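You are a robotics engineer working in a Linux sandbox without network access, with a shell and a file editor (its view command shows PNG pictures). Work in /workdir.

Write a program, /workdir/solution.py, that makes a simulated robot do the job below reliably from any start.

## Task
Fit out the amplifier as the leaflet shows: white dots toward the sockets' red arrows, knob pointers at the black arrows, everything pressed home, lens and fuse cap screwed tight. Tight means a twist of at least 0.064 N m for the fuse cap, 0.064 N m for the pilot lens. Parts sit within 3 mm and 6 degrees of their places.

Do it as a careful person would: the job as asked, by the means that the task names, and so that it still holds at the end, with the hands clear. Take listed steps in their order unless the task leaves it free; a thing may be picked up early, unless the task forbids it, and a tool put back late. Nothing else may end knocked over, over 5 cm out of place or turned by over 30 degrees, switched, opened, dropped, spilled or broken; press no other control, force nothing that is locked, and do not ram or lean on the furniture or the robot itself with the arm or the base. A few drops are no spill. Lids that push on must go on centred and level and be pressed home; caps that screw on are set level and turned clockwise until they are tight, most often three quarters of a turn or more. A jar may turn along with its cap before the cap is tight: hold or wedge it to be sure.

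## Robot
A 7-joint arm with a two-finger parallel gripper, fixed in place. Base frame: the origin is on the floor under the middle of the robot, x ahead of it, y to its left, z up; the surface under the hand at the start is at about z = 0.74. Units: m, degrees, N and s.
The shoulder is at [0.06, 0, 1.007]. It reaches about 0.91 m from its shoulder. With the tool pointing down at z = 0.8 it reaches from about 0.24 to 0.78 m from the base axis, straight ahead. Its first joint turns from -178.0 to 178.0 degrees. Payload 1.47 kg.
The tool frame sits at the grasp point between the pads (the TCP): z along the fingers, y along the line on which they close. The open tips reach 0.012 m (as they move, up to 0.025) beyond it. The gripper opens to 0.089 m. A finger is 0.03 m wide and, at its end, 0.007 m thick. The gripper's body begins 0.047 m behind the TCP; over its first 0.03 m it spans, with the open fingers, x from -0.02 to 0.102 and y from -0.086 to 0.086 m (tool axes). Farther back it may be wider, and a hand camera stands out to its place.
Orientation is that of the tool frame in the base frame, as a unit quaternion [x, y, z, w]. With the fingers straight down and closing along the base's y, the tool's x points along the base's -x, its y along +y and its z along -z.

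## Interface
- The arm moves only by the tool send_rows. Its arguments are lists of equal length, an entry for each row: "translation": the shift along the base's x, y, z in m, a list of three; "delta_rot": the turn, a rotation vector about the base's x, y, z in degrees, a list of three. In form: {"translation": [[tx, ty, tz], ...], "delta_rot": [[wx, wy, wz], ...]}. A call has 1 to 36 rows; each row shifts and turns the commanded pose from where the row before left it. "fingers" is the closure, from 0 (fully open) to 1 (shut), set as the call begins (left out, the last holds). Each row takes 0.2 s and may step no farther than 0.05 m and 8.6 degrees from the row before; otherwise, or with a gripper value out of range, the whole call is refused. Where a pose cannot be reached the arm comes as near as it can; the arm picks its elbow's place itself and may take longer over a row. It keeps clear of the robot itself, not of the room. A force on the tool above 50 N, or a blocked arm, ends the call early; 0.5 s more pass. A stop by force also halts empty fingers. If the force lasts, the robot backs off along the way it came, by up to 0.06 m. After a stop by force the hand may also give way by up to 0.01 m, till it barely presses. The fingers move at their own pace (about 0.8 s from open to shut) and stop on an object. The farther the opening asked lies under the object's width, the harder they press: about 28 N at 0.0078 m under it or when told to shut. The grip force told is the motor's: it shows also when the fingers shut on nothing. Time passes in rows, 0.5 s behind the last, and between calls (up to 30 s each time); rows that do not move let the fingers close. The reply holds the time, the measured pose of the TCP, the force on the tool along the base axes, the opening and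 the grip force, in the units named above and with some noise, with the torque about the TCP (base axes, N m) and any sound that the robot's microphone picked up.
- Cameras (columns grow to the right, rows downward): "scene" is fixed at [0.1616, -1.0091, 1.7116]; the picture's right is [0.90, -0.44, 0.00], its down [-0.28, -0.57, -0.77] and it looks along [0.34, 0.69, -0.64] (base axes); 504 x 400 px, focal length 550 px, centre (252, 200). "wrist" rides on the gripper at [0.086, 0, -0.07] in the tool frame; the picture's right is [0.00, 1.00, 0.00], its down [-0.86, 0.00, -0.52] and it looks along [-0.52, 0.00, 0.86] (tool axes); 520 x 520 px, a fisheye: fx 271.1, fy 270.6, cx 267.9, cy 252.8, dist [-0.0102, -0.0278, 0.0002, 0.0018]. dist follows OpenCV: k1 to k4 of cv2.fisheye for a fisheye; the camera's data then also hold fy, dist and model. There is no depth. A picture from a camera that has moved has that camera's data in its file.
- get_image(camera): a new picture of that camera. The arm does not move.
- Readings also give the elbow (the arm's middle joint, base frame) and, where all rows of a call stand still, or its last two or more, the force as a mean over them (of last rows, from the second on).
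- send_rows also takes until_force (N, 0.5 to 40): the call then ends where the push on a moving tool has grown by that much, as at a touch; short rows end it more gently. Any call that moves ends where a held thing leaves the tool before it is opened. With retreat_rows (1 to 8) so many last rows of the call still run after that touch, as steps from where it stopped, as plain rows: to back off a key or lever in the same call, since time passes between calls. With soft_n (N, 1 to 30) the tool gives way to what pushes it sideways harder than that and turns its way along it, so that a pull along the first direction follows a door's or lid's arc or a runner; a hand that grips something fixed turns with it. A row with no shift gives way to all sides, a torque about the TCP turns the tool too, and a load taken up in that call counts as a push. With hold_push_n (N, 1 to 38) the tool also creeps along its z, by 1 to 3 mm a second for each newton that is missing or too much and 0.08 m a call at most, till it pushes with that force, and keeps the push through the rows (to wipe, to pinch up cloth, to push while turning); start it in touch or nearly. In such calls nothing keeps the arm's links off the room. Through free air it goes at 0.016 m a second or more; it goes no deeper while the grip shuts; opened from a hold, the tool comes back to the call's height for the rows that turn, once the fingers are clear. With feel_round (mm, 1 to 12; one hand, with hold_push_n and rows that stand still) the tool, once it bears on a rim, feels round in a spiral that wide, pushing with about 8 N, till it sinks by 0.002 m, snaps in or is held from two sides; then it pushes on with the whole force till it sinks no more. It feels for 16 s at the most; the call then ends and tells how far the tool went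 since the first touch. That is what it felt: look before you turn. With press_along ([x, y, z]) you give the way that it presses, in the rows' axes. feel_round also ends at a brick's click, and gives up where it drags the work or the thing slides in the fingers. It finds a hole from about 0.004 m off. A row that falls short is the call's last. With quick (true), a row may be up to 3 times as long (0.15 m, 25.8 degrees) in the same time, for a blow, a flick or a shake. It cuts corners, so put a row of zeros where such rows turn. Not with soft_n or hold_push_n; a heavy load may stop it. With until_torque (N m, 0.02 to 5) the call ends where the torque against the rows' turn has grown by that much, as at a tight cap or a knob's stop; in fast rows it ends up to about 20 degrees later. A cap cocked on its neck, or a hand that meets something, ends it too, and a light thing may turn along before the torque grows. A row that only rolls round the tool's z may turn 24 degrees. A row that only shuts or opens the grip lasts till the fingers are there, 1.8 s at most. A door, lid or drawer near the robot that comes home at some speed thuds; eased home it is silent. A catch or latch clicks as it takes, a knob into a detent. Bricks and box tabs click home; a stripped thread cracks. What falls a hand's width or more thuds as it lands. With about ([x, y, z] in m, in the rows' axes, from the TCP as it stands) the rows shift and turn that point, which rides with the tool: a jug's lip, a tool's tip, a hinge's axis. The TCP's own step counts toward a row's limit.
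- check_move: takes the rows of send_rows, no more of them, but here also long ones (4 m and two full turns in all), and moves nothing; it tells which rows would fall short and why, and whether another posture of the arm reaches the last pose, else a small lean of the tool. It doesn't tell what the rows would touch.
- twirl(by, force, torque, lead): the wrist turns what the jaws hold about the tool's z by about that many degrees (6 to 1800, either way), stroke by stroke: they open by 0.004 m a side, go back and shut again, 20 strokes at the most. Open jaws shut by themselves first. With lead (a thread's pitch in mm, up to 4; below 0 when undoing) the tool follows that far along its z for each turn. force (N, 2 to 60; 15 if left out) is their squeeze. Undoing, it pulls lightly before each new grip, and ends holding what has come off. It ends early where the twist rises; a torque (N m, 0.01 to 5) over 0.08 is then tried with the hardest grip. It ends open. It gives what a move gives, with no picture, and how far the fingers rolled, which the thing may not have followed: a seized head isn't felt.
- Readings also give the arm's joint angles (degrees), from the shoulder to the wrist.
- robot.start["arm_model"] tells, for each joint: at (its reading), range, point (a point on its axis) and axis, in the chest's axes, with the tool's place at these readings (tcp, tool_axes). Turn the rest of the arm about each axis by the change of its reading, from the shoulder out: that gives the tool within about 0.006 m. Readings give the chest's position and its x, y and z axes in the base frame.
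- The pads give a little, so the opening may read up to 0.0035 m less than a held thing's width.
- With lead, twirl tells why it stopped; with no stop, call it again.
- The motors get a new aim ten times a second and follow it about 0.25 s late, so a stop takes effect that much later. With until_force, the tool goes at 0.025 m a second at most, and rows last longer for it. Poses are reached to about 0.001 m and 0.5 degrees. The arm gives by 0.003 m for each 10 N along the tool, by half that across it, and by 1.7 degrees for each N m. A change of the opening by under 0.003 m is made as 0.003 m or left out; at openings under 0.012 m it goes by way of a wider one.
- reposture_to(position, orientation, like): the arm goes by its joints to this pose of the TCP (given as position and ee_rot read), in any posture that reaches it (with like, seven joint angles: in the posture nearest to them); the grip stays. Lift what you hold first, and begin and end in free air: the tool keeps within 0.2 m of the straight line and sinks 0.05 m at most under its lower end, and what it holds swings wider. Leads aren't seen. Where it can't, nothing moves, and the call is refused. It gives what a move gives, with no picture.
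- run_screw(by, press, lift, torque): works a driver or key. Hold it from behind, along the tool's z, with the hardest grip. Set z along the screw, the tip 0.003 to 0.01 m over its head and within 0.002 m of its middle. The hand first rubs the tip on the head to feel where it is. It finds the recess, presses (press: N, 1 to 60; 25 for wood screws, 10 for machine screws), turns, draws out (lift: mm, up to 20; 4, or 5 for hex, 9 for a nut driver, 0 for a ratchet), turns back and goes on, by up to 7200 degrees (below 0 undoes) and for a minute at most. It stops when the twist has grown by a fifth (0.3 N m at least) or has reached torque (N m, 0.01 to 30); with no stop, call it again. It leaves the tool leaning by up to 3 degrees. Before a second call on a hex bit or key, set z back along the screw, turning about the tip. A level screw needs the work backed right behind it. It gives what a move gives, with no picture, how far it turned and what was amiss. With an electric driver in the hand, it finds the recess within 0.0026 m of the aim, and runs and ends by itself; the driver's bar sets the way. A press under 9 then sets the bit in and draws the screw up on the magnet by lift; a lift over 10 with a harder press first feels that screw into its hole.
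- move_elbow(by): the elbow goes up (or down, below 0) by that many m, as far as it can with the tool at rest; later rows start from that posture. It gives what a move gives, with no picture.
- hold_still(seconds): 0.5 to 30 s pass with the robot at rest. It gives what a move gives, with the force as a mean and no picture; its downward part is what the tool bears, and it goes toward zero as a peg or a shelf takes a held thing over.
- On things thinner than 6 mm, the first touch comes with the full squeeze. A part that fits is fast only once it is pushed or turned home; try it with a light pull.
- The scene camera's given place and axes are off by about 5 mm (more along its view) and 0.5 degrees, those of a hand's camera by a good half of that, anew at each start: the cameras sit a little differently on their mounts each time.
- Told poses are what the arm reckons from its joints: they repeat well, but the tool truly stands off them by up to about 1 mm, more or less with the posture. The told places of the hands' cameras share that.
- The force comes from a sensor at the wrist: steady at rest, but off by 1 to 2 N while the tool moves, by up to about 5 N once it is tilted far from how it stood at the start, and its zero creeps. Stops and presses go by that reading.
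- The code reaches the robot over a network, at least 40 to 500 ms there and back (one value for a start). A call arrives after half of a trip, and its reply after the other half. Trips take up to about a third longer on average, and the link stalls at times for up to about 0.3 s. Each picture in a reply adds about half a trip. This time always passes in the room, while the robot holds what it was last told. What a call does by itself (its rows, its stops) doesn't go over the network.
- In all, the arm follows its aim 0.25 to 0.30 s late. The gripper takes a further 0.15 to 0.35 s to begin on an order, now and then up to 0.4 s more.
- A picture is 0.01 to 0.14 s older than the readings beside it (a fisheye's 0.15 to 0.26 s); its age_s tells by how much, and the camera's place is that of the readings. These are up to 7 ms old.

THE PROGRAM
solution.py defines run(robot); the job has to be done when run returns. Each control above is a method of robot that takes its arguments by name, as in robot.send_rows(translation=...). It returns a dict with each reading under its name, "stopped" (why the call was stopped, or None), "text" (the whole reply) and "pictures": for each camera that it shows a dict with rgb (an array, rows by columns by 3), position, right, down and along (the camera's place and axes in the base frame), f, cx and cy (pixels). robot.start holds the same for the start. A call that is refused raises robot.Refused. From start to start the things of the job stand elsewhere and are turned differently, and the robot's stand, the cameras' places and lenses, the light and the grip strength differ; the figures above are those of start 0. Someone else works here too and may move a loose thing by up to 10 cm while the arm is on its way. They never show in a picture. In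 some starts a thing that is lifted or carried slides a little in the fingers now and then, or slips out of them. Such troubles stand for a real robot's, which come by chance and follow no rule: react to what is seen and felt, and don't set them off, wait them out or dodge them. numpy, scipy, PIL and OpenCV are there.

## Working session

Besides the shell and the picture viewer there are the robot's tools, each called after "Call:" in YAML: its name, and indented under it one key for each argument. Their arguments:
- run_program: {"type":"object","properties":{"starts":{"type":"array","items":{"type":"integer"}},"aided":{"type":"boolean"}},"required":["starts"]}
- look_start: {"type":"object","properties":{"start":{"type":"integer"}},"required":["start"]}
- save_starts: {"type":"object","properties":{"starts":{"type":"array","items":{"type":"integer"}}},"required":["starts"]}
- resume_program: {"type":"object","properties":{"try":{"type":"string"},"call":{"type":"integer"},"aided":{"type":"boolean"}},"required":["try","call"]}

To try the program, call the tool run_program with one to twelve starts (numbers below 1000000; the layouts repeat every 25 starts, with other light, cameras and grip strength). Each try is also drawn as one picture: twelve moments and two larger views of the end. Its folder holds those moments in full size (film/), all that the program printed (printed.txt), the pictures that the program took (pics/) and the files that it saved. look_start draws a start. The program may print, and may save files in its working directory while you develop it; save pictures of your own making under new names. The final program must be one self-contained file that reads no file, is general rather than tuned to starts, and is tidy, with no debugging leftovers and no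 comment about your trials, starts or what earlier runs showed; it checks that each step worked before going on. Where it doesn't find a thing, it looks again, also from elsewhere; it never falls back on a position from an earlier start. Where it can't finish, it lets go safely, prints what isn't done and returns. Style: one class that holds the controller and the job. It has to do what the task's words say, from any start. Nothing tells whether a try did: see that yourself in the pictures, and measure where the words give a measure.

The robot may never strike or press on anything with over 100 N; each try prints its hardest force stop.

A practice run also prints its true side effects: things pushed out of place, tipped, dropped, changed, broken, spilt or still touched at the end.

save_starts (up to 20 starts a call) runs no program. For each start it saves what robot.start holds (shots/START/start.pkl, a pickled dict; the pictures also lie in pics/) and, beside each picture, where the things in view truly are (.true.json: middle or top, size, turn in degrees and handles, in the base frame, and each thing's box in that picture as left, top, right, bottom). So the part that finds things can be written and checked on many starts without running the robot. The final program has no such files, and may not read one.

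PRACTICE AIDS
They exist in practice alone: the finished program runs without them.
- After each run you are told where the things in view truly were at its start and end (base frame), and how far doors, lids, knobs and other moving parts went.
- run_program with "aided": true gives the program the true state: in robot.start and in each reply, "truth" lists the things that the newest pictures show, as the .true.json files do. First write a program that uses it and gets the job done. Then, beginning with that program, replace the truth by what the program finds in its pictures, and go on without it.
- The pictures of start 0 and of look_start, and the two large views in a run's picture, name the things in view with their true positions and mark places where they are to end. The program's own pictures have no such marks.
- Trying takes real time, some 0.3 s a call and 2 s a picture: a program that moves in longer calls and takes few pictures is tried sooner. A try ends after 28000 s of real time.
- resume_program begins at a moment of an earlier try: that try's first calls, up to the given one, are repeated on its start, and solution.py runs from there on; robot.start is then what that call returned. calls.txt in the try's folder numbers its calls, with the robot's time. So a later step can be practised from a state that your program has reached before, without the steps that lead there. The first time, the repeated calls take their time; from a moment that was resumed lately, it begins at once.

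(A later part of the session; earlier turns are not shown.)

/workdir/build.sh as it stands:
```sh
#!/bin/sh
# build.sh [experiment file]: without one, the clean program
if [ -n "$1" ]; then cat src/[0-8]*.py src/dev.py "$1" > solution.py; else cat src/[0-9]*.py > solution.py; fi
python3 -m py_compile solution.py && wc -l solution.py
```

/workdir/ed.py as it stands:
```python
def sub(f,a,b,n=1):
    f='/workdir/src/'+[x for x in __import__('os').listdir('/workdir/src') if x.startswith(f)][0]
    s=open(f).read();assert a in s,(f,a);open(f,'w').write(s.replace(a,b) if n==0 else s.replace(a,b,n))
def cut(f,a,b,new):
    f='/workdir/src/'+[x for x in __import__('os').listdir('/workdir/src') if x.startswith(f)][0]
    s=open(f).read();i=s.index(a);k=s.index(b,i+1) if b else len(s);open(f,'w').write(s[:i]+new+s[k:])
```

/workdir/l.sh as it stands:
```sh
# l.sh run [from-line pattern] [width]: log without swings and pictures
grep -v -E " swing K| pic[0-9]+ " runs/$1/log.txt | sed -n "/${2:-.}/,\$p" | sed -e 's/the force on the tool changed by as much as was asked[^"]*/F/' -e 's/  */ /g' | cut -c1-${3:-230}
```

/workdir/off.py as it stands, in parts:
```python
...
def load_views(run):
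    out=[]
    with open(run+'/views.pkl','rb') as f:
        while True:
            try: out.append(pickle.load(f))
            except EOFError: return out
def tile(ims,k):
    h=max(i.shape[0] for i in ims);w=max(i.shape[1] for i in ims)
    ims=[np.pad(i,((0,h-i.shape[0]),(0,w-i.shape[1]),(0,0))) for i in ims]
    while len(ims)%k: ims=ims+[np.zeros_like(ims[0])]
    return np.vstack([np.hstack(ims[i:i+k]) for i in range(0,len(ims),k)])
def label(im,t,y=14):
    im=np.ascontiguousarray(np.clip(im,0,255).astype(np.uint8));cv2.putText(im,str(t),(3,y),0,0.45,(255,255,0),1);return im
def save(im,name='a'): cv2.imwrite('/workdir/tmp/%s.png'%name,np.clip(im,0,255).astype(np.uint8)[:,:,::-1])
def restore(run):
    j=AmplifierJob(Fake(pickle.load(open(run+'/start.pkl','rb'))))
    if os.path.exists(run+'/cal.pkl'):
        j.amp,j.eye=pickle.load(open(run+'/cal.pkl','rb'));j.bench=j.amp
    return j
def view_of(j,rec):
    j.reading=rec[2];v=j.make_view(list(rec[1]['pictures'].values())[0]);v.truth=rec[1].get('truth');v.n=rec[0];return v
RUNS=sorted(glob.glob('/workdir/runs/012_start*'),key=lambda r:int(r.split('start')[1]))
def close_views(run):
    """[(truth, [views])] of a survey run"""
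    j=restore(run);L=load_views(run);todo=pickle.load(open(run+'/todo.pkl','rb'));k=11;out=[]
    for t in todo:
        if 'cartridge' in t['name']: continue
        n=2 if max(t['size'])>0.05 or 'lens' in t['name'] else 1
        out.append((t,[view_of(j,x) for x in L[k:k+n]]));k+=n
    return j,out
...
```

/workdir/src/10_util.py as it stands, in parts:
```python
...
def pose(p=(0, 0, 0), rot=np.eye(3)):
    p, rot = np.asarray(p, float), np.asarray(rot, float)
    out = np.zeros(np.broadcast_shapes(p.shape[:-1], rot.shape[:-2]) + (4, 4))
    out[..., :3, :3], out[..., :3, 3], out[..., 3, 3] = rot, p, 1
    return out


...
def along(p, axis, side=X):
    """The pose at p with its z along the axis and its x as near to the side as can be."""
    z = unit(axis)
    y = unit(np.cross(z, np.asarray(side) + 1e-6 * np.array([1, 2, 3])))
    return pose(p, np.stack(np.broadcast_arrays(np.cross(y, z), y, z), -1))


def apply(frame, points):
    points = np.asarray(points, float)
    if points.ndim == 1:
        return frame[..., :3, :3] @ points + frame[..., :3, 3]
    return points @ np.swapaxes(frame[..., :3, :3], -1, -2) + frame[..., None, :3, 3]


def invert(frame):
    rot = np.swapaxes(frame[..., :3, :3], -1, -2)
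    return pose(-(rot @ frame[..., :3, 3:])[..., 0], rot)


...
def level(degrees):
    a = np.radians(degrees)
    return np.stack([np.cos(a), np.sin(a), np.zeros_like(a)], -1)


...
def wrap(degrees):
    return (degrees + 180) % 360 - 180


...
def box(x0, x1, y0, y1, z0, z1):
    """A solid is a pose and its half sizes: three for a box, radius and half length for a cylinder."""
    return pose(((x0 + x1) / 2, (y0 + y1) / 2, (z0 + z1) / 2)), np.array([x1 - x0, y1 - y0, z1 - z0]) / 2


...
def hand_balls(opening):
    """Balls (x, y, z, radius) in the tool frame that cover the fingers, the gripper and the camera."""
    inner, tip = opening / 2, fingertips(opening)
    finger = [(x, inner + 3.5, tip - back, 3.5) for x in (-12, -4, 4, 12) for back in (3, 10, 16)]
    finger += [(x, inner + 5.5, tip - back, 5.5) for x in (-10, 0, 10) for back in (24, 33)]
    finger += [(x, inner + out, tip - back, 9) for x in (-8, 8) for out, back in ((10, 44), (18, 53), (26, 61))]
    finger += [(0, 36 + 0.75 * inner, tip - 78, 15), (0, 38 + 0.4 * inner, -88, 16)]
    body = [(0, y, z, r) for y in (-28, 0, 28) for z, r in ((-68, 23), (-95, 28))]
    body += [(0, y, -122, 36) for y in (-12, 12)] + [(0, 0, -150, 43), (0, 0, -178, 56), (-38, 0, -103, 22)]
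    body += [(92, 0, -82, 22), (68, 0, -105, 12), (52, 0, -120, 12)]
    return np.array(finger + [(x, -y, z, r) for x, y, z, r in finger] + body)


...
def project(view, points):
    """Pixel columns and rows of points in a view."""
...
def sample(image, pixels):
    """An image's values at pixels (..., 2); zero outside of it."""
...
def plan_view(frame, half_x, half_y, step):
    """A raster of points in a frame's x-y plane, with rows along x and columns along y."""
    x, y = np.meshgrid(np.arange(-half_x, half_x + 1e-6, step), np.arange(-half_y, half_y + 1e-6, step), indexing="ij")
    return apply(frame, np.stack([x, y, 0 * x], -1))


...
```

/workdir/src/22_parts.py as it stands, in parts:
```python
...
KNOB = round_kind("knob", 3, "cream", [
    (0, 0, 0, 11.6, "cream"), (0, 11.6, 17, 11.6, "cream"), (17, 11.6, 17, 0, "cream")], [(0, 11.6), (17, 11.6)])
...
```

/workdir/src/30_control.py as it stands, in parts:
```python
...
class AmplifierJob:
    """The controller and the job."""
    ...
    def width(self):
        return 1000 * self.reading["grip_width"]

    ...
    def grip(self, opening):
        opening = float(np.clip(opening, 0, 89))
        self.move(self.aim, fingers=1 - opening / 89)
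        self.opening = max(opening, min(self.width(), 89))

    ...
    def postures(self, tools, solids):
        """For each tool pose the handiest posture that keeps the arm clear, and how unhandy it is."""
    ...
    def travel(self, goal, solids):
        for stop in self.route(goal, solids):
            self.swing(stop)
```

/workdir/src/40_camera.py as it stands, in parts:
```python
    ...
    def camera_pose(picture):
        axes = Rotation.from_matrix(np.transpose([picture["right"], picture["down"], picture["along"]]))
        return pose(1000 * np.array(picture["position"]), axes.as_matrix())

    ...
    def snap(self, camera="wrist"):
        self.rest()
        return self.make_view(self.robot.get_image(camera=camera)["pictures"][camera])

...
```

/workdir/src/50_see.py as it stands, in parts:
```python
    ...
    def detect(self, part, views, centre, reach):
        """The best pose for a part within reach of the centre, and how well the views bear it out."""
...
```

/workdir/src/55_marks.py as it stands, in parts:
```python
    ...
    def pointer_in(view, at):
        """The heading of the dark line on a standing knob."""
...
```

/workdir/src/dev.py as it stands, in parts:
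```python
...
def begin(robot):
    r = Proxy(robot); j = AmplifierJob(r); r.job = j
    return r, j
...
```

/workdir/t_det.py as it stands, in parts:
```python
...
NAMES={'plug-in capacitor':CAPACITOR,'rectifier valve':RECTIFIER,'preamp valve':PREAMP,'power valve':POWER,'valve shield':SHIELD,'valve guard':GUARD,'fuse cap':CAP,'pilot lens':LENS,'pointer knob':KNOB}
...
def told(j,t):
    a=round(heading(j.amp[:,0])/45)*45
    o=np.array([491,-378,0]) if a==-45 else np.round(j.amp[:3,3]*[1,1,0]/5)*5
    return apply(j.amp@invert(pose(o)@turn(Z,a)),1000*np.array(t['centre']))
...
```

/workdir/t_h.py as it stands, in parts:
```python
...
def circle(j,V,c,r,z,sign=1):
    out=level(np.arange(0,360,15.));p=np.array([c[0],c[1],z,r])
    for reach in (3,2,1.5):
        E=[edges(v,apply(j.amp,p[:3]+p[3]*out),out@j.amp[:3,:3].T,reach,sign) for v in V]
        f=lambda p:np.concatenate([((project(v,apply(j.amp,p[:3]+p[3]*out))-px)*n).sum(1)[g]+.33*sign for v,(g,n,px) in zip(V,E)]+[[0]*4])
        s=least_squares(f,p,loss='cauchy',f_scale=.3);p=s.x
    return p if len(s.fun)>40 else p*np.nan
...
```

```bash
cd /workdir && sh l.sh 016_start7 "> fit_guard" 200 | head -120
```

```text
> fit_guard guard call 39
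< check_chassis [564.3 30.3 1.6] 0.09 
< locate . K[ 74.8 -305.1 798.5] tilt 0 head 0.1 q0.62 TRUE d[ 0.5 -0.3 -2.1] tilt 0 yaw 0.0 ft [0.748, 0.849] cpu2
< plan_hop hop(0.6 final) lean 0>0 end K[ -8. -73. 856.] pitch 0 cpu6
> take guard hop(0.6 final) call 48
 #49 t96 send_ K[ 34.9 -347.5 909.6] F[-0.9 -0.5 -0.4] w60.0/0 {'fingers': 0.326} 
< confirm q0.85 [-5. 1.9 -1.7] 
 #53 t102 send_ K[ 75. -304.7 833.9] F[-0.1 -0.2 -0.1] w60.0/0 {'until_force': 7} 
 #54 t103 send_ K[ 74.9 -304.6 834.1] F[ 0.1 -0.2 0. ] w44.0/23 {'fingers': 0.607} 
 #55 t105 send_ K[ 74.4 -304.5 873.4] F[-0.3 0. -0.8] w44.0/23 
< take 
 #57 t110 send_ K[ -7.7 -72.7 944.8] F[-0.3 -0.2 -0.8] w44.0/23 {'until_force': 5} 
 #58 t118 send_ K[ -7.8 -73.1 891. ] F[-0.4 -0.2 0. ] w44.0/22 {'until_force': 4} ["stopped in row 36: F"]
< lower -0.10 
 #59 t120 send_ K[ -7.6 -73.1 891. ] F[-1.2 0. 1.1] w44.0/23 {'until_force': 15} ["stopped in row 10: F"]
< seat -0.10 
 #60 t121 send_ K[ -7.6 -73.1 891. ] F[-0.2 0.1 0. ] w60.0/0 {'fingers': 0.326} 
 #61 t123 send_ K[ -8.3 -72.9 940.3] F[-0.3 -0.1 -0.2] w60.0/0 
> press [556.4 -42.7 907.6] 33 call 61
 #63 t125 send_ K[ -8.2 -73.1 955.3] F[-0.2 -0.2 -0.1] w0.0/23 {'fingers': 1.0} 
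 #64 t127 send_ K[ -7.8 -73.2 936.8] F[-0.3 0. -0.1] w0.0/23 {'until_force': 5} 
 #65 t131 send_ K[ -7.6 -73.2 928.6] F[-0.3 -0.2 0.6] w0.0/22 {'until_force': 3} ["stopped in row 18: F"]
 #66 t136 send_ K[ -4.9 -73.4 927.3] F[-2.5 -0.3 2.9] w0.0/23 {'until_force': 33} ['heard: snap', "stopped in row 23: F"]
 #67 t138 send_ K[ -7.5 -73.4 954.2] F[-0.3 -0.1 -0.2] w0.0/23 
< press 904.94 
> press [556.5 -92.7 907.6] 33 call 67
 #69 t139 send_ K[ -8. -123.1 954.9] F[-0.3 -0.1 0. ] w0.0/23 {'fingers': 1.0} 
 #70 t141 send_ K[ -7.7 -122.9 937. ] F[-0.3 -0.1 -0.2] w0.0/23 {'until_force': 5} 
 #71 t146 send_ K[ -7.6 -123. 927.4] F[-0.2 -0.3 0.5] w0.0/22 {'until_force': 3} ["stopped in row 21: F"]
 #72 t150 send_ K[ -7.5 -123.1 927.3] F[-1.6 0. 3.6] w0.0/22 {'until_force': 33} ["stopped in row 20: F"]
 #73 t151 send_ K[ -8.3 -123. 954.4] F[-0.2 -0.2 0.3] w0.0/23 
< press 904.94 
> press [556.4 7.3 907.6] 33 call 73
 #75 t155 send_ K[ -8.1 -22.7 955. ] F[-0.3 -0.2 -0.3] w0.0/23 {'fingers': 1.0} 
 #76 t156 send_ K[ -8. -22.5 937.1] F[-0.2 -0.1 -0.1] w0.0/22 {'until_force': 5} 
 #77 t161 send_ K[ -8.3 -22.6 927.7] F[-0.1 -0.3 0.6] w0.0/22 {'until_force': 3} ["stopped in row 21: F"]
 #78 t166 send_ K[ -8.2 -22.6 927.6] F[-2.1 -0.3 3.1] w0.0/22 {'until_force': 33} ["stopped in row 20: F"]
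 #79 t167 send_ K[ -7.8 -24. 953.6] F[ 0.2 -0.4 -0.4] w0.0/22 
< press 905.24 
< fit_guard cpu9
MOVED valve guard [ -7.4 -73.3 853.4] tilt 0 yaw -90.0 call 83
END guard TRUE d[ 0.6 -0.3 -2.1] tilt 0 yaw -90.0 ft [0.804, 0.905]
> fit_knob knob (-64, 120) call 83
< check_chassis [564.4 30.4 1.6] 0.10 
< locate . K[-122. 265.3 748.5] tilt 0 head -0.1 q0.72 TRUE d[ 0. 0.6 -1.1] tilt 0 yaw -60.0 ft [0.74, 0.757] 
< plan_fit hop(7.7 final) lean 15>15 end K[-64. 120. 816.] pitch 15 
> take knob hop(7.7 final) call 93
 #94 t188 send_ K[-114.7 301.5 832.5] F[ 0. 0. -0.7] w30.8/0 {'fingers': 0.649} 
< confirm q0.83 [-0.7 0.2 0.5] 
 #99 t195 send_ K[-132.4 266.5 768.2] F[-0.5 -0.4 0.1] w30.8/0 {'until_force': 7} 
 #100 t196 send_ K[-132.5 266.5 768.3] F[-0.5 -0.4 -0.1] w22.8/22 {'fingers': 0.84} 
 #101 t198 send_ K[-133.1 266.5 808. ] F[-0.3 -0.4 -0.4] w22.8/23 
< take 
 #103 t201 send_ K[-71.4 127.3 854. ] F[-0.1 0.2 -0.3] w22.8/22 {'until_force': 5} 
 #104 t203 send_ K[-71.1 127.2 846.1] F[ 0. -0.2 0. ] w22.8/22 {'until_force': 4} ["stopped in row 11: F"]
< lower 9.82 
 #105 t205 send_ K[-71.2 127.3 846.1] F[ 0. -0.3 0.2] w22.8/22 {'until_force': 12} ["stopped in row 7: F"]
< seat 9.87 
 #106 t207 send_ K[-71.1 127.3 846. ] F[-0.3 0. -0.4] w30.8/0 {'fingers': 0.649} 
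 #107 t208 send_ K[-81.1 137.1 894.6] F[-0.2 0. -0.5] w30.8/0 
> press [500.2 150.3 826.6] 33 call 107
 #109 t211 send_ K[-64. 119.8 873.8] F[-0.3 -0.2 -0.3] w0.0/23 {'fingers': 1.0} 
 #110 t213 send_ K[-64.1 119.6 855.4] F[-0.4 -0.2 -0.2] w0.0/22 {'until_force': 5} 
 #111 t217 send_ K[-64. 120. 847.7] F[-0.4 -0.4 0.3] w0.0/22 {'until_force': 3} ["stopped in row 18: F"]
 #112 t221 send_ K[-64.1 119.6 846.5] F[-1.7 -0.7 1.9] w0.0/22 {'until_force': 33} ['heard: snap', "stopped in row 18: F"]
 #113 t222 send_ K[-64.3 120. 872.8] F[-0.5 -0.1 -0.2] w0.0/22 
< press 824.14 
< fit_knob cpu3
MOVED pointer knob [-63.2 119.7 814.4] tilt 0 yaw -100.0 call 117
END knob TRUE d[ 0.8 -0.3 -2.1] tilt 0 yaw -100.0 ft [0.807, 0.824]
> fit_knob knob (-64, 65) call 117
< check_chassis [564.6 30.2 1.6] 0.11 
< locate . K[-14. 209.7 756.5] tilt 0 head 0.0 q0.79 TRUE d[-0.3 0.1 -2.1] tilt 0 yaw -65.0 ft [0.748, 0.765] 
< plan_fit hop(1.3 final) lean 0>0 end K[-64. 65. 816.] pitch 0 
> take knob hop(1.3 final) call 127
 #128 t243 send_ K[ -7.5 245.9 840.2] F[ 0.1 0.3 -0.7] w30.8/0 {'fingers': 0.649} 
< confirm q0.72 [-0.7 -0. -0.4] 
 #132 t249 send_ K[-13.4 209.8 775.1] F[-0.3 -0.1 -0.3] w30.8/0 {'until_force': 7} 
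 #133 t250 send_ K[-13.5 209.8 775.1] F[-0.4 -0.2 -0.3] w22.8/22 {'fingers': 0.84} 
 #134 t252 send_ K[-14. 209.4 816.1] F[-0.3 -0.3 -0.3] w22.8/23 
< take 
 #137 t257 send_ K[-63.6 64.6 853.5] F[-0.4 0. -0.3] w22.8/23 {'until_force': 5} 
 #138 t261 send_ K[-63.4 65.3 835.4] F[-0.1 -0.1 0.3] w22.8/22 {'until_force': 4} ["stopped in row 18: F"]
< lower 0.30 
 #139 t264 send_ K[-63.4 65.3 835.4] F[-0.2 0. 0.7] w22.8/23 {'until_force': 12} ["stopped in row 8: F"]
< seat 0.30 
 #140 t265 send_ K[-63.4 65.3 835.4] F[ 0. -0.1 -0.1] w31.3/0 {'fingers': 0.649} 
 #141 t267 send_ K[-63.3 65.1 885.4] F[-0.3 0. -0.1] w31.3/0 
> press [500.5 95.1 826.6] 33 call 141
 #143 t269 send_ K[-63.7 65. 873.9] F[-0.3 -0.1 -0.1] w0.0/22 {'fingers': 1.0} 
 #144 t270 send_ K[-64.4 64.8 855.5] F[-0.4 0.1 -0.1] w0.0/22 {'until_force': 5} 
 #145 t275 send_ K[-63.8 64.9 847.8] F[-0.4 0.2 0.4] w0.0/22 {'until_force': 3} ["stopped in row 19: F"]
 #146 t279 send_ K[-63.9 64.8 846.5] F[-2.4 -0.3 3.2] w0.0/22 {'until_force': 33} ['heard: snap', "stopped in row 18: F"]
 #147 t280 send_ K[-64.4 65. 873.3] F[-0.2 -0.1 0. ] w0.0/22 
< press 824.14 
< fit_knob cpu2
MOVED pointer knob [-62.5 64.9 814.4] tilt 0 yaw -91.0 call 151
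END knob TRUE d[ 1.5 -0.1 -2.1] tilt 0 yaw -91.0 ft [0.807, 0.824]
> fit_knob knob (-64, 10) call 151
< check_chassis [564.8 30.1 1.6] 0.06 
< locate . K[-124.2 152.5 748.5] tilt 0 head 0.0 q0.79 TRUE d[ 0.6 0.6 -1.1] tilt 0 yaw 36.0 ft [0.74, 0.757] 
< plan_fit hop(10.5 final) lean 15>15 end K[-64. 10. 816.] pitch 15 
> take knob hop(10.5 final) call 161
 #162 t300 send_ K[-123.4 174.7 837.8] F[-0.6 -0.1 0. ] w30.8/0 {'fingers': 0.649} 
< confirm q0.84 [-0.5 0.7 0.1] 
 #169 t313 send_ K[-134.4 150.9 768.1] F[-0.3 -0.1 0.2] w30.8/0 {'until_force': 7} 
 #170 t315 send_ K[-134.8 151.5 768.3] F[-0.2 0. 0.1] w22.8/28 {'fingers': 0.84} 
 #171 t316 send_ K[-135.4 150.8 808.5] F[-0.3 -0.1 0. ] w22.8/27 
< take 
 REFUSED reposture_to it found no way there; nothing moved
 REFUSED reposture_to it found no way there; nothing moved
 REFUSED reposture_to it found no way there; nothing moved
 #178 t330 send_ K[-59.3 19.6 854.6] F[ 0.1 0.5 -0.3] w22.8/27 {'until_force': 5} 
 #179 t331 send_ K[-59.4 20. 852.1] F[-0.6 0.6 0.8] w22.8/27 {'until_force': 4} ["stopped in row 5: F"]
< lower 15.75 
 #180 t349 send_ K[-63.4 20.2 847.6] F[-0.2 5.2 8.7] w22.8/28 {'hold_push_n': 8, 'feel_round': 3, 'press_along': [0, 0, -1]} ['the tool went since the first touch: [-0.0045, 0.0005, -0.0036]', 'heard:
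 #181 t364 send_ K[-58.4 20.9 842.1] F[0.9 0.8 0.1] w22.8/27 {'hold_push_n': 8, 'feel_round': 5, 'press_along': [0, 0, -1]} ['the tool went since the first touch: [0.0049, 0.0009, -0.0057]', 'stopped 
 #182 t366 send_ K[-58.4 20.9 842.1] F[0.2 0.6 0.2] w22.8/28 {'until_force': 12} ["stopped in row 7: F"]
< seat 5.86 
 #183 t367 send_ K[-58.3 21.1 842.1] F[ 0.2 1.1 -0.1] w31.6/0 {'fingers': 0.649} 
```

View /workdir/runs/016_start7/film.png

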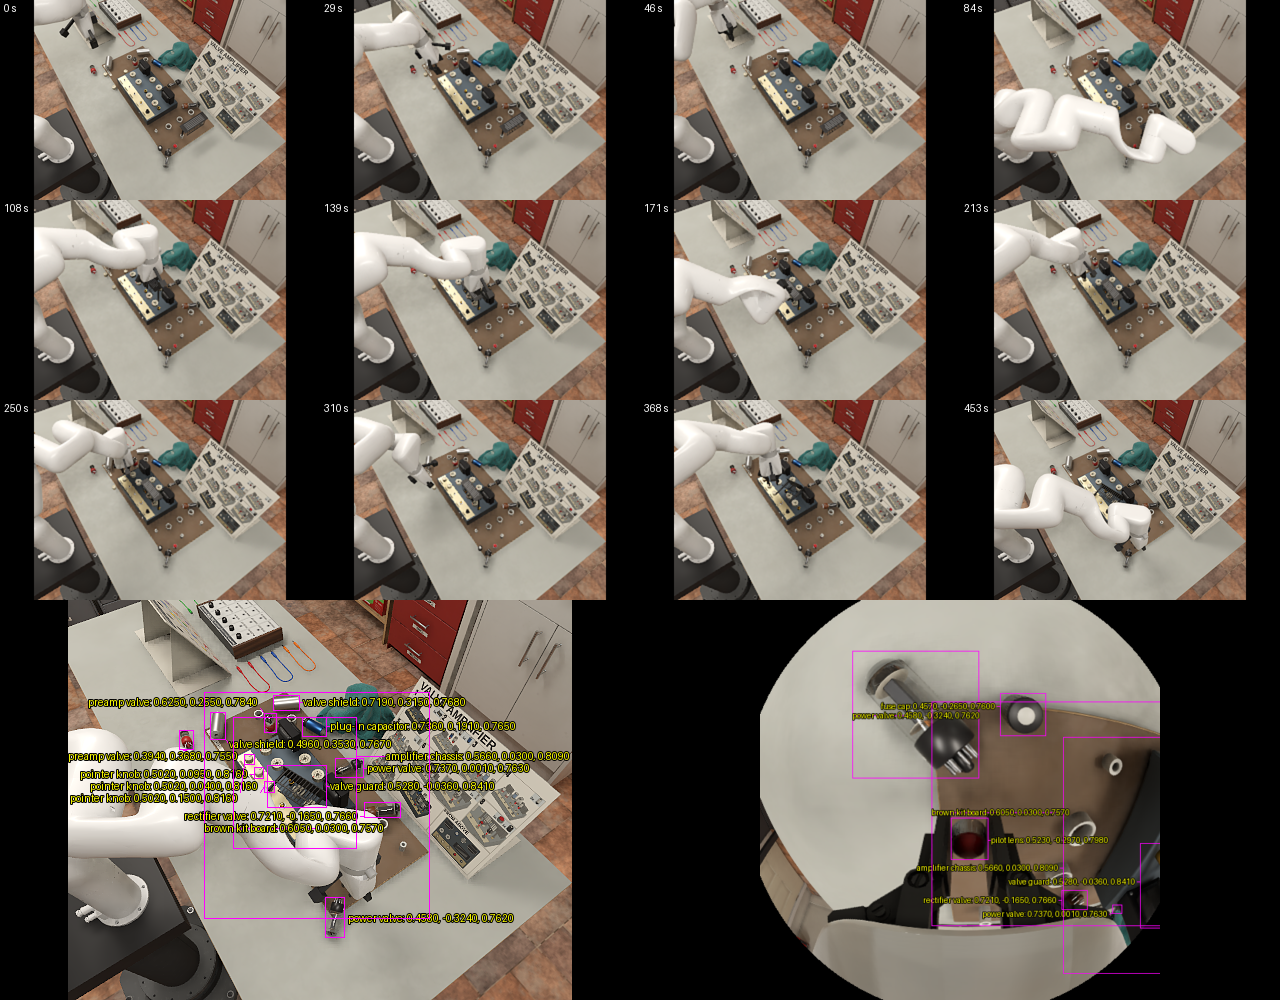

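```bash
cd /workdir && sed -n '/#171 /,$p' runs/016_start7/log.txt | sed -e 's/the force on the tool changed by as much as was asked[^"]*/F/' -e 's/  */ /g' | cut -c1-330 | head -90
```

```text
 #171 t316 send_ K[-135.4 150.8 808.5] F[-0.3 -0.1 0. ] w22.8/27 
< take 
 #172 t318 swing K[-101. 166. 1087.] q[ 26 -18 10 122 154 -30 -131] dq4 
 REFUSED reposture_to it found no way there; nothing moved
 REFUSED reposture_to it found no way there; nothing moved
 #173 t320 swing K[ -30. 153. 1116.] q[ 28 -15 6 122 131 -19 -96] dq3 
 #174 t321 swing K[ 17. 164. 1137.] q[ 23 -11 7 122 111 -8 -64] dq1 
 REFUSED reposture_to it found no way there; nothing moved
 #175 t323 swing K[ 42. 187. 1134.] q[ 22 -8 6 122 90 3 -31] dq1 
 #176 t324 swing K[ 46. 208. 1102.] q[ 19 -5 5 122 70 15 0] dq1 
 #177 t328 swing K[-60. 20. 879.] q[ 14 8 -3 122 -14 60 132] dq3 
 #178 t330 send_ K[-59.3 19.6 854.6] F[ 0.1 0.5 -0.3] w22.8/27 {'until_force': 5} 
 #179 t331 send_ K[-59.4 20. 852.1] F[-0.6 0.6 0.8] w22.8/27 {'until_force': 4} ["stopped in row 5: F"]
< lower 15.75 
 #180 t349 send_ K[-63.4 20.2 847.6] F[-0.2 5.2 8.7] w22.8/28 {'hold_push_n': 8, 'feel_round': 3, 'press_along': [0, 0, -1]} ['the tool went since the first touch: [-0.0045, 0.0005, -0.0036]', 'heard: pop']
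 #181 t364 send_ K[-58.4 20.9 842.1] F[0.9 0.8 0.1] w22.8/27 {'hold_push_n': 8, 'feel_round': 5, 'press_along': [0, 0, -1]} ['the tool went since the first touch: [0.0049, 0.0009, -0.0057]', 'stopped in row 4: it sank and bears again, or is held from two sides; the commanded pose is now the measured one']
 #182 t366 send_ K[-58.4 20.9 842.1] F[0.2 0.6 0.2] w22.8/28 {'until_force': 12} ["stopped in row 7: F"]
< seat 5.86 
 #183 t367 send_ K[-58.3 21.1 842.1] F[ 0.2 1.1 -0.1] w31.6/0 {'fingers': 0.649} 
 #184 t368 send_ K[-51.5 32.9 889.9] F[ 0.4 0.6 -0.3] w31.6/0 
> press [500.8 40. 826.6] 33 call 184
 #185 t371 swing K[-64. 10. 874.] q[ 5 2 0 131 0 48 20] dq0 
 #186 t373 send_ K[-64.2 10.1 874.2] F[ 0.2 -0.1 -0.1] w0.0/23 {'fingers': 1.0} 
 #187 t374 send_ K[-63.6 10.2 855.8] F[ 0. -0.1 0.1] w0.0/23 {'until_force': 5} 
 #188 t379 send_ K[-63.5 9.8 847.6] F[-0.1 -0.4 0.8] w0.0/22 {'until_force': 3} ["stopped in row 19: F"]
 #189 t383 send_ K[-63.8 9.6 846.4] F[-1.8 -0.4 2.8] w0.0/22 {'until_force': 33} ['heard: snap', "stopped in row 19: F"]
 #190 t384 send_ K[-64.1 10.9 872.8] F[-0.1 -0.1 0.2] w0.0/23 
< press 824.04 
< fit_knob cpu2
 #191 t386 swing K[-48. 12. 952.] q[ 5 -8 0 131 0 47 20] dq0 
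 #192 t387 swing K[ 12. -117. 990.] q[-12 -10 -1 141 -48 7 -13] dq1 
 #193 t389 swing K[-91. -56. 952.] q[-29 -11 -3 151 -96 -33 -45] dq3 
 #194 t390 swing K[-103. -48. 889.] q[-29 -1 -3 151 -96 -33 -45] dq3 
 #196 pic30 wrist
MOVED valve guard [-10.8 -51.1 853.4] tilt 73 yaw -82.0 call 196
MOVED pointer knob [-62.8 10. 814.4] tilt 0 yaw -91.0 call 196
END knob TRUE d[ 1.2 -0. -2.1] tilt 0 yaw -91.0 ft [0.807, 0.824]
> fit_fuse fuse call 196
 #197 t392 swing K[-95. -52. 922.] q[-29 -6 -3 151 -97 -33 -44] dq1 
 #198 t395 swing K[-118. 1. 928.] q[ 6 -24 0 153 -3 35 7] dq1 
 #200 pic31 wrist
< check_chassis [564.7 30.2 1.6] 0.03 
< plan_hop hop(3.1 final) lean 0>0 end K[ -64. -118. 822.] pitch 0 
> take fuse hop(3.1 final) call 200
 #201 t398 send_ K[-117.9 -0.4 927.5] F[-0.4 -0.3 0. ] w18.0/0 {'fingers': 0.798} 
 #202 t400 swing K[ -75. -209. 837.] q[-22 10 0 128 0 42 -8] dq0 
 #204 pic32 wrist
< confirm q0.52 [ 2.9 -0.2 0. ] 
 #205 t405 send_ K[ -74.9 -210.1 786.7] F[-0.1 -0.2 0. ] w18.0/0 {'until_force': 7} 
 #206 t407 send_ K[ -74.9 -210. 786.6] F[-0.1 -0.3 0. ] w6.0/27 {'fingers': 1.0} 
 #207 t408 send_ K[ -75.3 -209.6 827.1] F[ 0. -0.2 -0.1] w6.0/27 
< take 
 #208 t413 swing K[ -50. -121. 1019.] q[-13 -14 2 128 1 50 153] dq2 
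 #209 t414 swing K[ -64. -118. 890.] q[-13 2 2 128 0 50 154] dq2 
 #210 t415 send_ K[ -64.9 -118.2 866.4] F[0. 0.2 0. ] w6.0/27 {'until_force': 5} 
 #211 t420 send_ K[ -63.9 -117.9 847. ] F[ 0.4 -0.1 0.4] w6.0/27 {'until_force': 4} ["stopped in row 19: F"]
< lower 3.40 
 #212 t421 send_ K[ -63.9 -117.9 847. ] F[ 0.4 -0.1 0.3] w6.0/27 {'until_force': 3} ["stopped in row 3: F"]
< seat 3.40 
 #213 t422 send_ K[ -63.9 -117.9 846.9] F[ 0. -0.2 0.1] w18.0/0 {'fingers': 0.798} 
 #214 t424 send_ K[ -64.7 -117.7 897.6] F[ 0.1 -0.1 0. ] w18.0/0 
< fit_fuse 
 #215 t426 swing K[-103. -177. 894.] q[-28 -11 -2 150 68 35 155] dq2 
 #217 pic33 wrist
MOVED cartridge fuse [ -63.8 -118.2 820.4] tilt 0 yaw 120.0 call 217
MOVED valve guard [-36.8 -66.2 839.4] tilt 90 yaw -71.0 call 217
END fuse TRUE d[ 0.2 -0.2 -1.6] tilt 0 yaw 120.0 ft [0.806, 0.838]
> screw_on lens (-64, -50) 808 12 call 217
 #218 t429 swing K[ -95. -180. 931.] q[-28 -16 -2 150 69 34 155] dq0 
 #219 t431 swing K[-19. 55. 971.] q[ 15 10 0 104 -12 74 140] dq0 
 #220 t432 swing K[-23. 54. 927.] q[ 15 15 0 104 -12 74 140] dq0 
 #222 pic34 wrist
< check_chassis [564.9 30.3 1.6] 0.03 
 #223 t434 swing K[-18. 55. 971.] q[ 15 10 0 104 -12 74 140] dq0 
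 #224 t436 swing K[ 31. -305. 929.] q[-22 28 -1 87 -14 67 134] dq1 
 #225 t437 swing K[ 10. -295. 825.] q[-21 38 -2 87 -13 66 134] dq2 
 #227 pic35 wrist
 #228 t440 swing K[ -23. -326. 848.] q[-34 20 1 116 13 34 136] dq1 
 #230 pic36 wrist
< locate . K[ -43.4 -326.4 757.5] tilt 0 head -0.3 q0.61 TRUE d[ 0.4 0.2 -2.1] tilt 0 yaw 169.0 ft [0.748, 0.767] 
< plan_screw hop(inf final) lean 0>0 end K[-64. -50. 817.] pitch 0 15.0 
> take lens hop(inf final) call 230
 #231 t444 send_ K[ -23.4 -326.7 848.1] F[-0.1 -0.3 -0.2] w28.7/0 {'fingers': 0.676} 
 #232 t445 swing K[ -44. -326. 820.] q[-34 25 1 109 0 46 148] dq1 
 #234 pic37 wrist
< confirm q0.44 [0.2 0.7 0.6] 
 #235 t449 send_ K[ -43.6 -326.8 771.1] F[ 0.5 -0.1 0.6] w28.7/0 {'until_force': 7} 
 #236 t451 send_ K[ -43.4 -326.3 771.3] F[0.3 0. 0.1] w20.4/27 {'fingers': 0.867} 
 #237 t453 send_ K[ -43.3 -326.3 811.7] F[ 0.2 -0.2 -0.1] w20.4/28 
< take 
```

```bash
cd /workdir && cat > exp/h1.py <<'EOF'

def run(robot):
    r, j = begin(robot)
    cam = j.camera_pose(robot.start['pictures']['scene']); slab = [box(-1500, 1500, -1500, 1500, 600, 1000)]
    for face in (0, 1, 2):
        best = None
        for d in (520, 560, 600, 650, 700):
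            c = apply(cam, (0, 0, d)); ray = cam[:3, 2]
            T = []
            for a in np.arange(0, 360, 15):
                z = cam[:3, :3] @ level(float(a))
                if face == 0: T += [along(c, z, ray) @ pose(70 * Z)]
                if face == 1: T += [along(c, z, np.cross(ray, z) * s) @ pose((-30, 0, 70)) for s in (1, -1)]
                if face == 2: T += [along(c, -ray, z) @ pose((-30, 0, 70))]
            q, cost = j.postures(np.array(T), slab)
            if np.isfinite(cost.min()): best = q[cost.argmin()]; break
        if best is None: continue
        j.travel(best, slab)
        for w in ((89, 45, 23, 0) if face == 0 else (29,)):
            j.grip(w); j.snap('scene')
EOF
sh build.sh exp/h1.py
```

```text
1612 solution.py
```

Call:
run_program:
  starts: [7]

```text
start 7: the program ran to its end; ended at 28 s after 25 calls; force stops 0; side effects: none; picture: runs/017_start7/film.png
truly, at the start (base frame, m): cartridge fuse middle [0.49, -0.18, 0.764], turned -90.0 degrees; plug-in capacitor middle [0.736, 0.191, 0.765], turned 19.0 degrees; rectifier valve middle [0.72, -0.165, 0.766], turned 76.0 degrees; preamp valve middle [0.625, 0.255, 0.784], turned -70.0 degrees; preamp valve middle [0.394, 0.368, 0.755], turned -177.0 degrees; power valve middle [0.737, 0.001, 0.763], turned -101.0 degrees; power valve middle [0.457, -0.323, 0.762], turned -147.0 degrees; valve shield middle [0.495, 0.353, 0.767], turned 148.0 degrees; valve shield middle [0.718, 0.315, 0.768], turned -117.0 degrees; valve guard middle [0.64, -0.275, 0.798], turned 0.0 degrees; fuse cap middle [0.457, -0.265, 0.76], turned -66.0 degrees; pilot lens middle [0.522, -0.296, 0.757], turned 169.0 degrees; pointer knob middle [0.55, 0.24, 0.756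], turned -65.0 degrees; pointer knob middle [0.441, 0.183, 0.749], turned 36.0 degrees; pointer knob middle [0.442, 0.296, 0.749], turned -60.0 degrees; amplifier chassis middle [0.565, 0.03, 0.809], turned -90.0 degrees
truly, at the end (base frame, m): plug-in capacitor middle [0.736, 0.191, 0.765], turned 19.0 degrees; rectifier valve middle [0.72, -0.165, 0.766], turned 76.0 degrees; preamp valve middle [0.625, 0.255, 0.784], turned -70.0 degrees; preamp valve middle [0.394, 0.368, 0.755], turned -177.0 degrees; power valve middle [0.737, 0.001, 0.763], turned -101.0 degrees; power valve middle [0.457, -0.323, 0.762], turned -147.0 degrees; valve shield middle [0.495, 0.353, 0.767], turned 148.0 degrees; valve shield middle [0.718, 0.315, 0.768], turned -117.0 degrees; valve guard middle [0.64, -0.275, 0.798], turned 0.0 degrees; fuse cap middle [0.457, -0.265, 0.76], turned -66.0 degrees; pilot lens middle [0.522, -0.296, 0.757], turned 169.0 degrees; pointer knob middle [0.441, 0.183, 0.749], turned 36.0 degrees
```

```bash
cd /workdir && cat > t_hand.py <<'EOF'
from off import *
r='runs/017_start7';j=restore(r);L=load_views(r);ims=[];S=2.2
for rec in L:
    v=view_of(j,rec);w=j.width();e=apply(invert(v.tool),v.pose[:3,3]);k=np.abs(e).argmax()
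    a,b={0:(2,1),1:(2,0),2:(0,1)}[k]
    rng={0:(-125,125),1:(-125,125),2:(-215,35)}
    A,B=np.meshgrid(np.arange(*rng[a],1/S),np.arange(*rng[b],1/S),indexing='ij');P=np.zeros(A.shape+(3,));P[...,a]=A;P[...,b]=B
    if k==2: P[...,2]=-70
    px=project(v,apply(v.tool,P)).astype(np.float32);im=label(cv2.remap(v.rgb,px[...,0],px[...,1],cv2.INTER_CUBIC)**.6*255**.4,'w%.0f %s'%(w,e.round()))
    for x in hand_balls(w):
        d=(P[0,0,k]-e[k])/(x[k]-e[k]);p=e+(x[:3]-e)*d
        cv2.circle(im,(int((p[b]-rng[b][0])*S),int((p[a]-rng[a][0])*S)),int(x[3]*S*d),(0,255,0),1)
    ims.append(im)
save(tile(ims,3))
EOF
python3 t_hand.py
```

```text
/workdir/t_hand.py:9: RuntimeWarning: invalid value encountered in power
  px=project(v,apply(v.tool,P)).astype(np.float32);im=label(cv2.remap(v.rgb,px[...,0],px[...,1],cv2.INTER_CUBIC)**.6*255**.4,'w%.0f %s'%(w,e.round()))
/workdir/off.py:20: RuntimeWarning: invalid value encountered in cast
  im=np.ascontiguousarray(np.clip(im,0,255).astype(np.uint8));cv2.putText(im,str(t),(3,y),0,0.45,(255,255,0),1);return im
```

View /workdir/tmp/a.png

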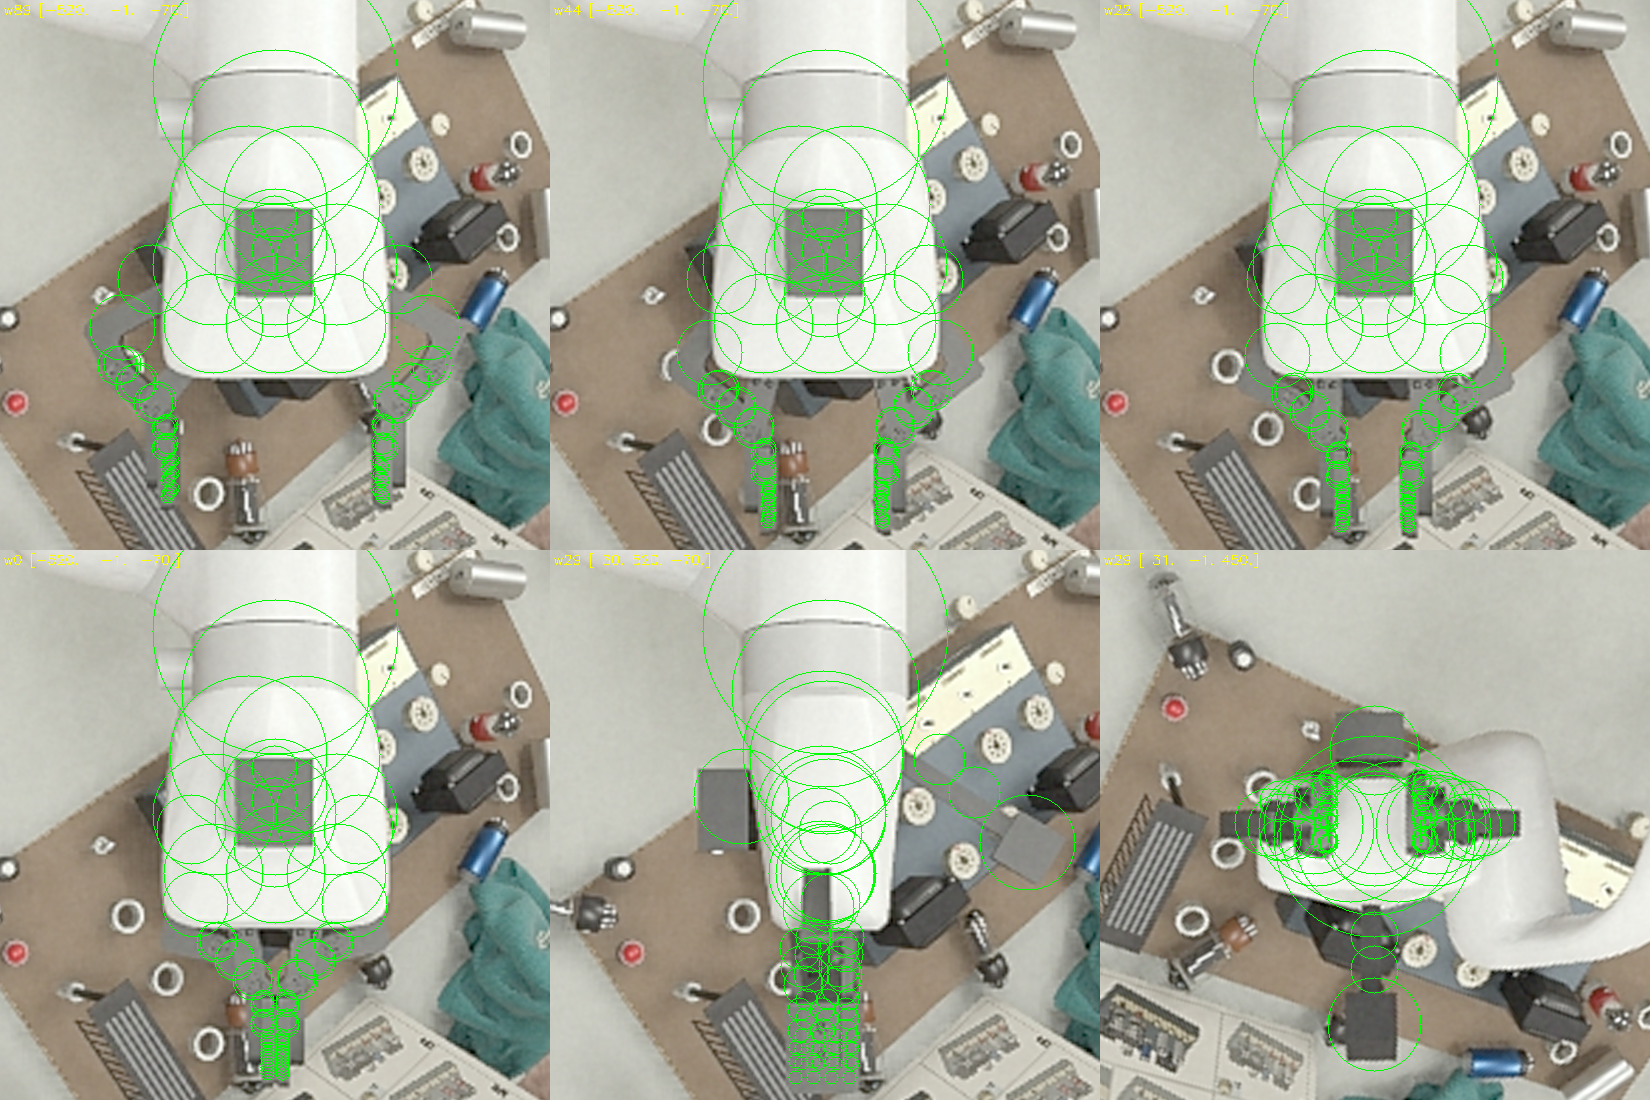

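```bash
cd /workdir && cat > t_hand2.py <<'EOF'
from off import *
r='runs/017_start7';j=restore(r);L=load_views(r);ims=[];S=5
for rec,(r0,r1) in zip([L[0],L[2],L[3],L[4]],[((-95,35),(-10,95)),((-95,35),(-10,75)),((-95,35),(-10,65)),((-95,35),(-45,45))]):
    v=view_of(j,rec);w=j.width();e=apply(invert(v.tool),v.pose[:3,3]);k=np.abs(e).argmax()
    a,b={0:(2,1),1:(2,0),2:(0,1)}[k]
    A,B=np.meshgrid(np.arange(*r0,1/S),np.arange(*r1,1/S),indexing='ij');P=np.zeros(A.shape+(3,));P[...,a]=A;P[...,b]=B
    px=project(v,apply(v.tool,P)).astype(np.float32);im=label(np.maximum(cv2.remap(v.rgb,px[...,0],px[...,1],cv2.INTER_CUBIC),0),'w%.0f'%w)
    for p in range(-90,35,10):
        cv2.putText(im,str(p),(0,int((p-r0[0])*S)+4),0,.35,(255,0,0))
        for q in range(-40,95,10):
            cv2.circle(im,(int((q-r1[0])*S),int((p-r0[0])*S)),1 if p and q else 2,(0,255,0) if p and q else (255,0,0),-1)
    ims.append(im)
save(np.hstack(ims))
EOF
python3 t_hand2.py
```

```text
(no output)
```

View /workdir/tmp/a.png

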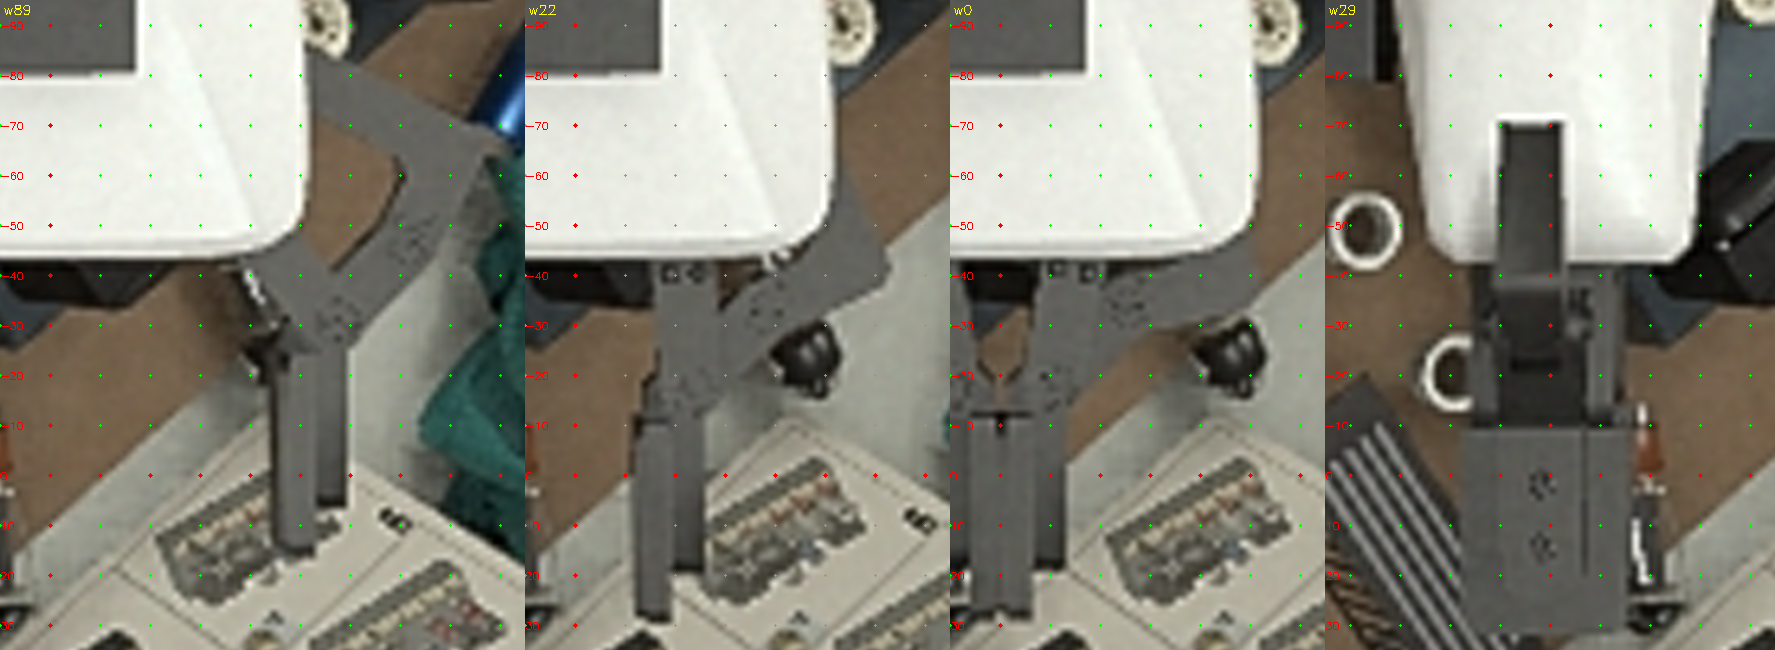

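```bash
cd /workdir && cat > /tmp/e.py <<'EOF'
from ed import *
cut('10','''    finger = [(x, inner + 3.5''','''    return np.array(finger +''','''    crank = np.arcsin((inner - 9) / 55) + 0.42
    finger = [(x, inner + 3.5, tip - back, 3.5) for x in (-12, -4, 4, 12) for back in (3, 10)]
    finger += [(x, inner + 3.5, tip - back, 3.5) for x in (-12, 12) for back in (17, 24, 32)]
    finger += [(x, inner + 7.5, tip - back, 6.5) for x in (-3, 3) for back in (15, 25, 35)]
    finger += [(x, inner + 10, tip - 44, 8) for x in (-8, 8)] + [(0, inner + 18, tip - 49, 10), (0, inner + 26, tip - 59, 10)]
    finger += [(0, 35 + length * np.sin(crank), length * np.cos(crank) - 90.7, 9.5) for length in (22, 36, 50)]
    body = [(x, y, -56, 11) for x in (-14, 14) for y in (-39, -20, 0, 20, 39)]
    body += [(0, y, z, r) for y in (-28, 0, 28) for z, r in ((-74, 27), (-97, 30))]
    body += [(0, y, -122, 36) for y in (-12, 12)] + [(0, 0, -150, 43), (0, 0, -178, 56), (0, -44, -158, 12)]
    body += [(-40, y, z, 16) for y in (-8, 8) for z in (-88, -106)]
    body += [(90, 0, -80, 22), (68, 0, -105, 12), (52, 0, -120, 12)]
''')
EOF
python3 /tmp/e.py; cat > t_knob.py <<'EOF'
from t_det import *
D=[]
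for r in RUNS:
    j,C=close_views(r)
    for t,V in C:
        if NAMES[t['name']] is not KNOB or t['tilt']>2: continue
        p=[q for q in j.parts if q.kind is KNOB][0];p.at=None;q,at=j.detect(p,V,told(j,t),(15,15));v=V[0]
        for a in ('votes','slopes','colour','rays','depth','free','bare'): delattr(v,a)
        D.append((v,at,t['yaw']+90,r))
pickle.dump(D,open('tmp/knobs.pkl','wb'))
EOF
python3 t_knob.py; cat > t_knob2.py <<'EOF'
from t_det import *
D=pickle.load(open('tmp/knobs.pkl','rb'));ims=[];E=[]
for v,at,h,r in D:
    f=pose(apply(at,17*Z));im=sample(v.rgb,project(v,plan_view(f,14,14,.2)))
    try: e=wrap(AmplifierJob.pointer_in(v,at)-h)
    except Exception as x: e=999
    E.append(e);ims.append(label(im,'%.0f %.0f'%(e,np.linalg.norm(v.pose[:3,3]-at[:3,3]))))
print(np.round(E,1));save(tile(ims,11))
EOF
python3 t_knob2.py
```

```text
[ 1.  -0.3  0.9 -2.4 -0.   0.7 -3.8  5.9 -2.1  1.  -1.5  0.1  4.8  0.1 -1.8  1.2  0.1 -0.7  1.8 -2.7  1.9 -2.3 -0.8 -2.6  1.4 -0.5  0.   0.5 -1.2  0.1 -5.5  1.2 -1.5  1.8]
```

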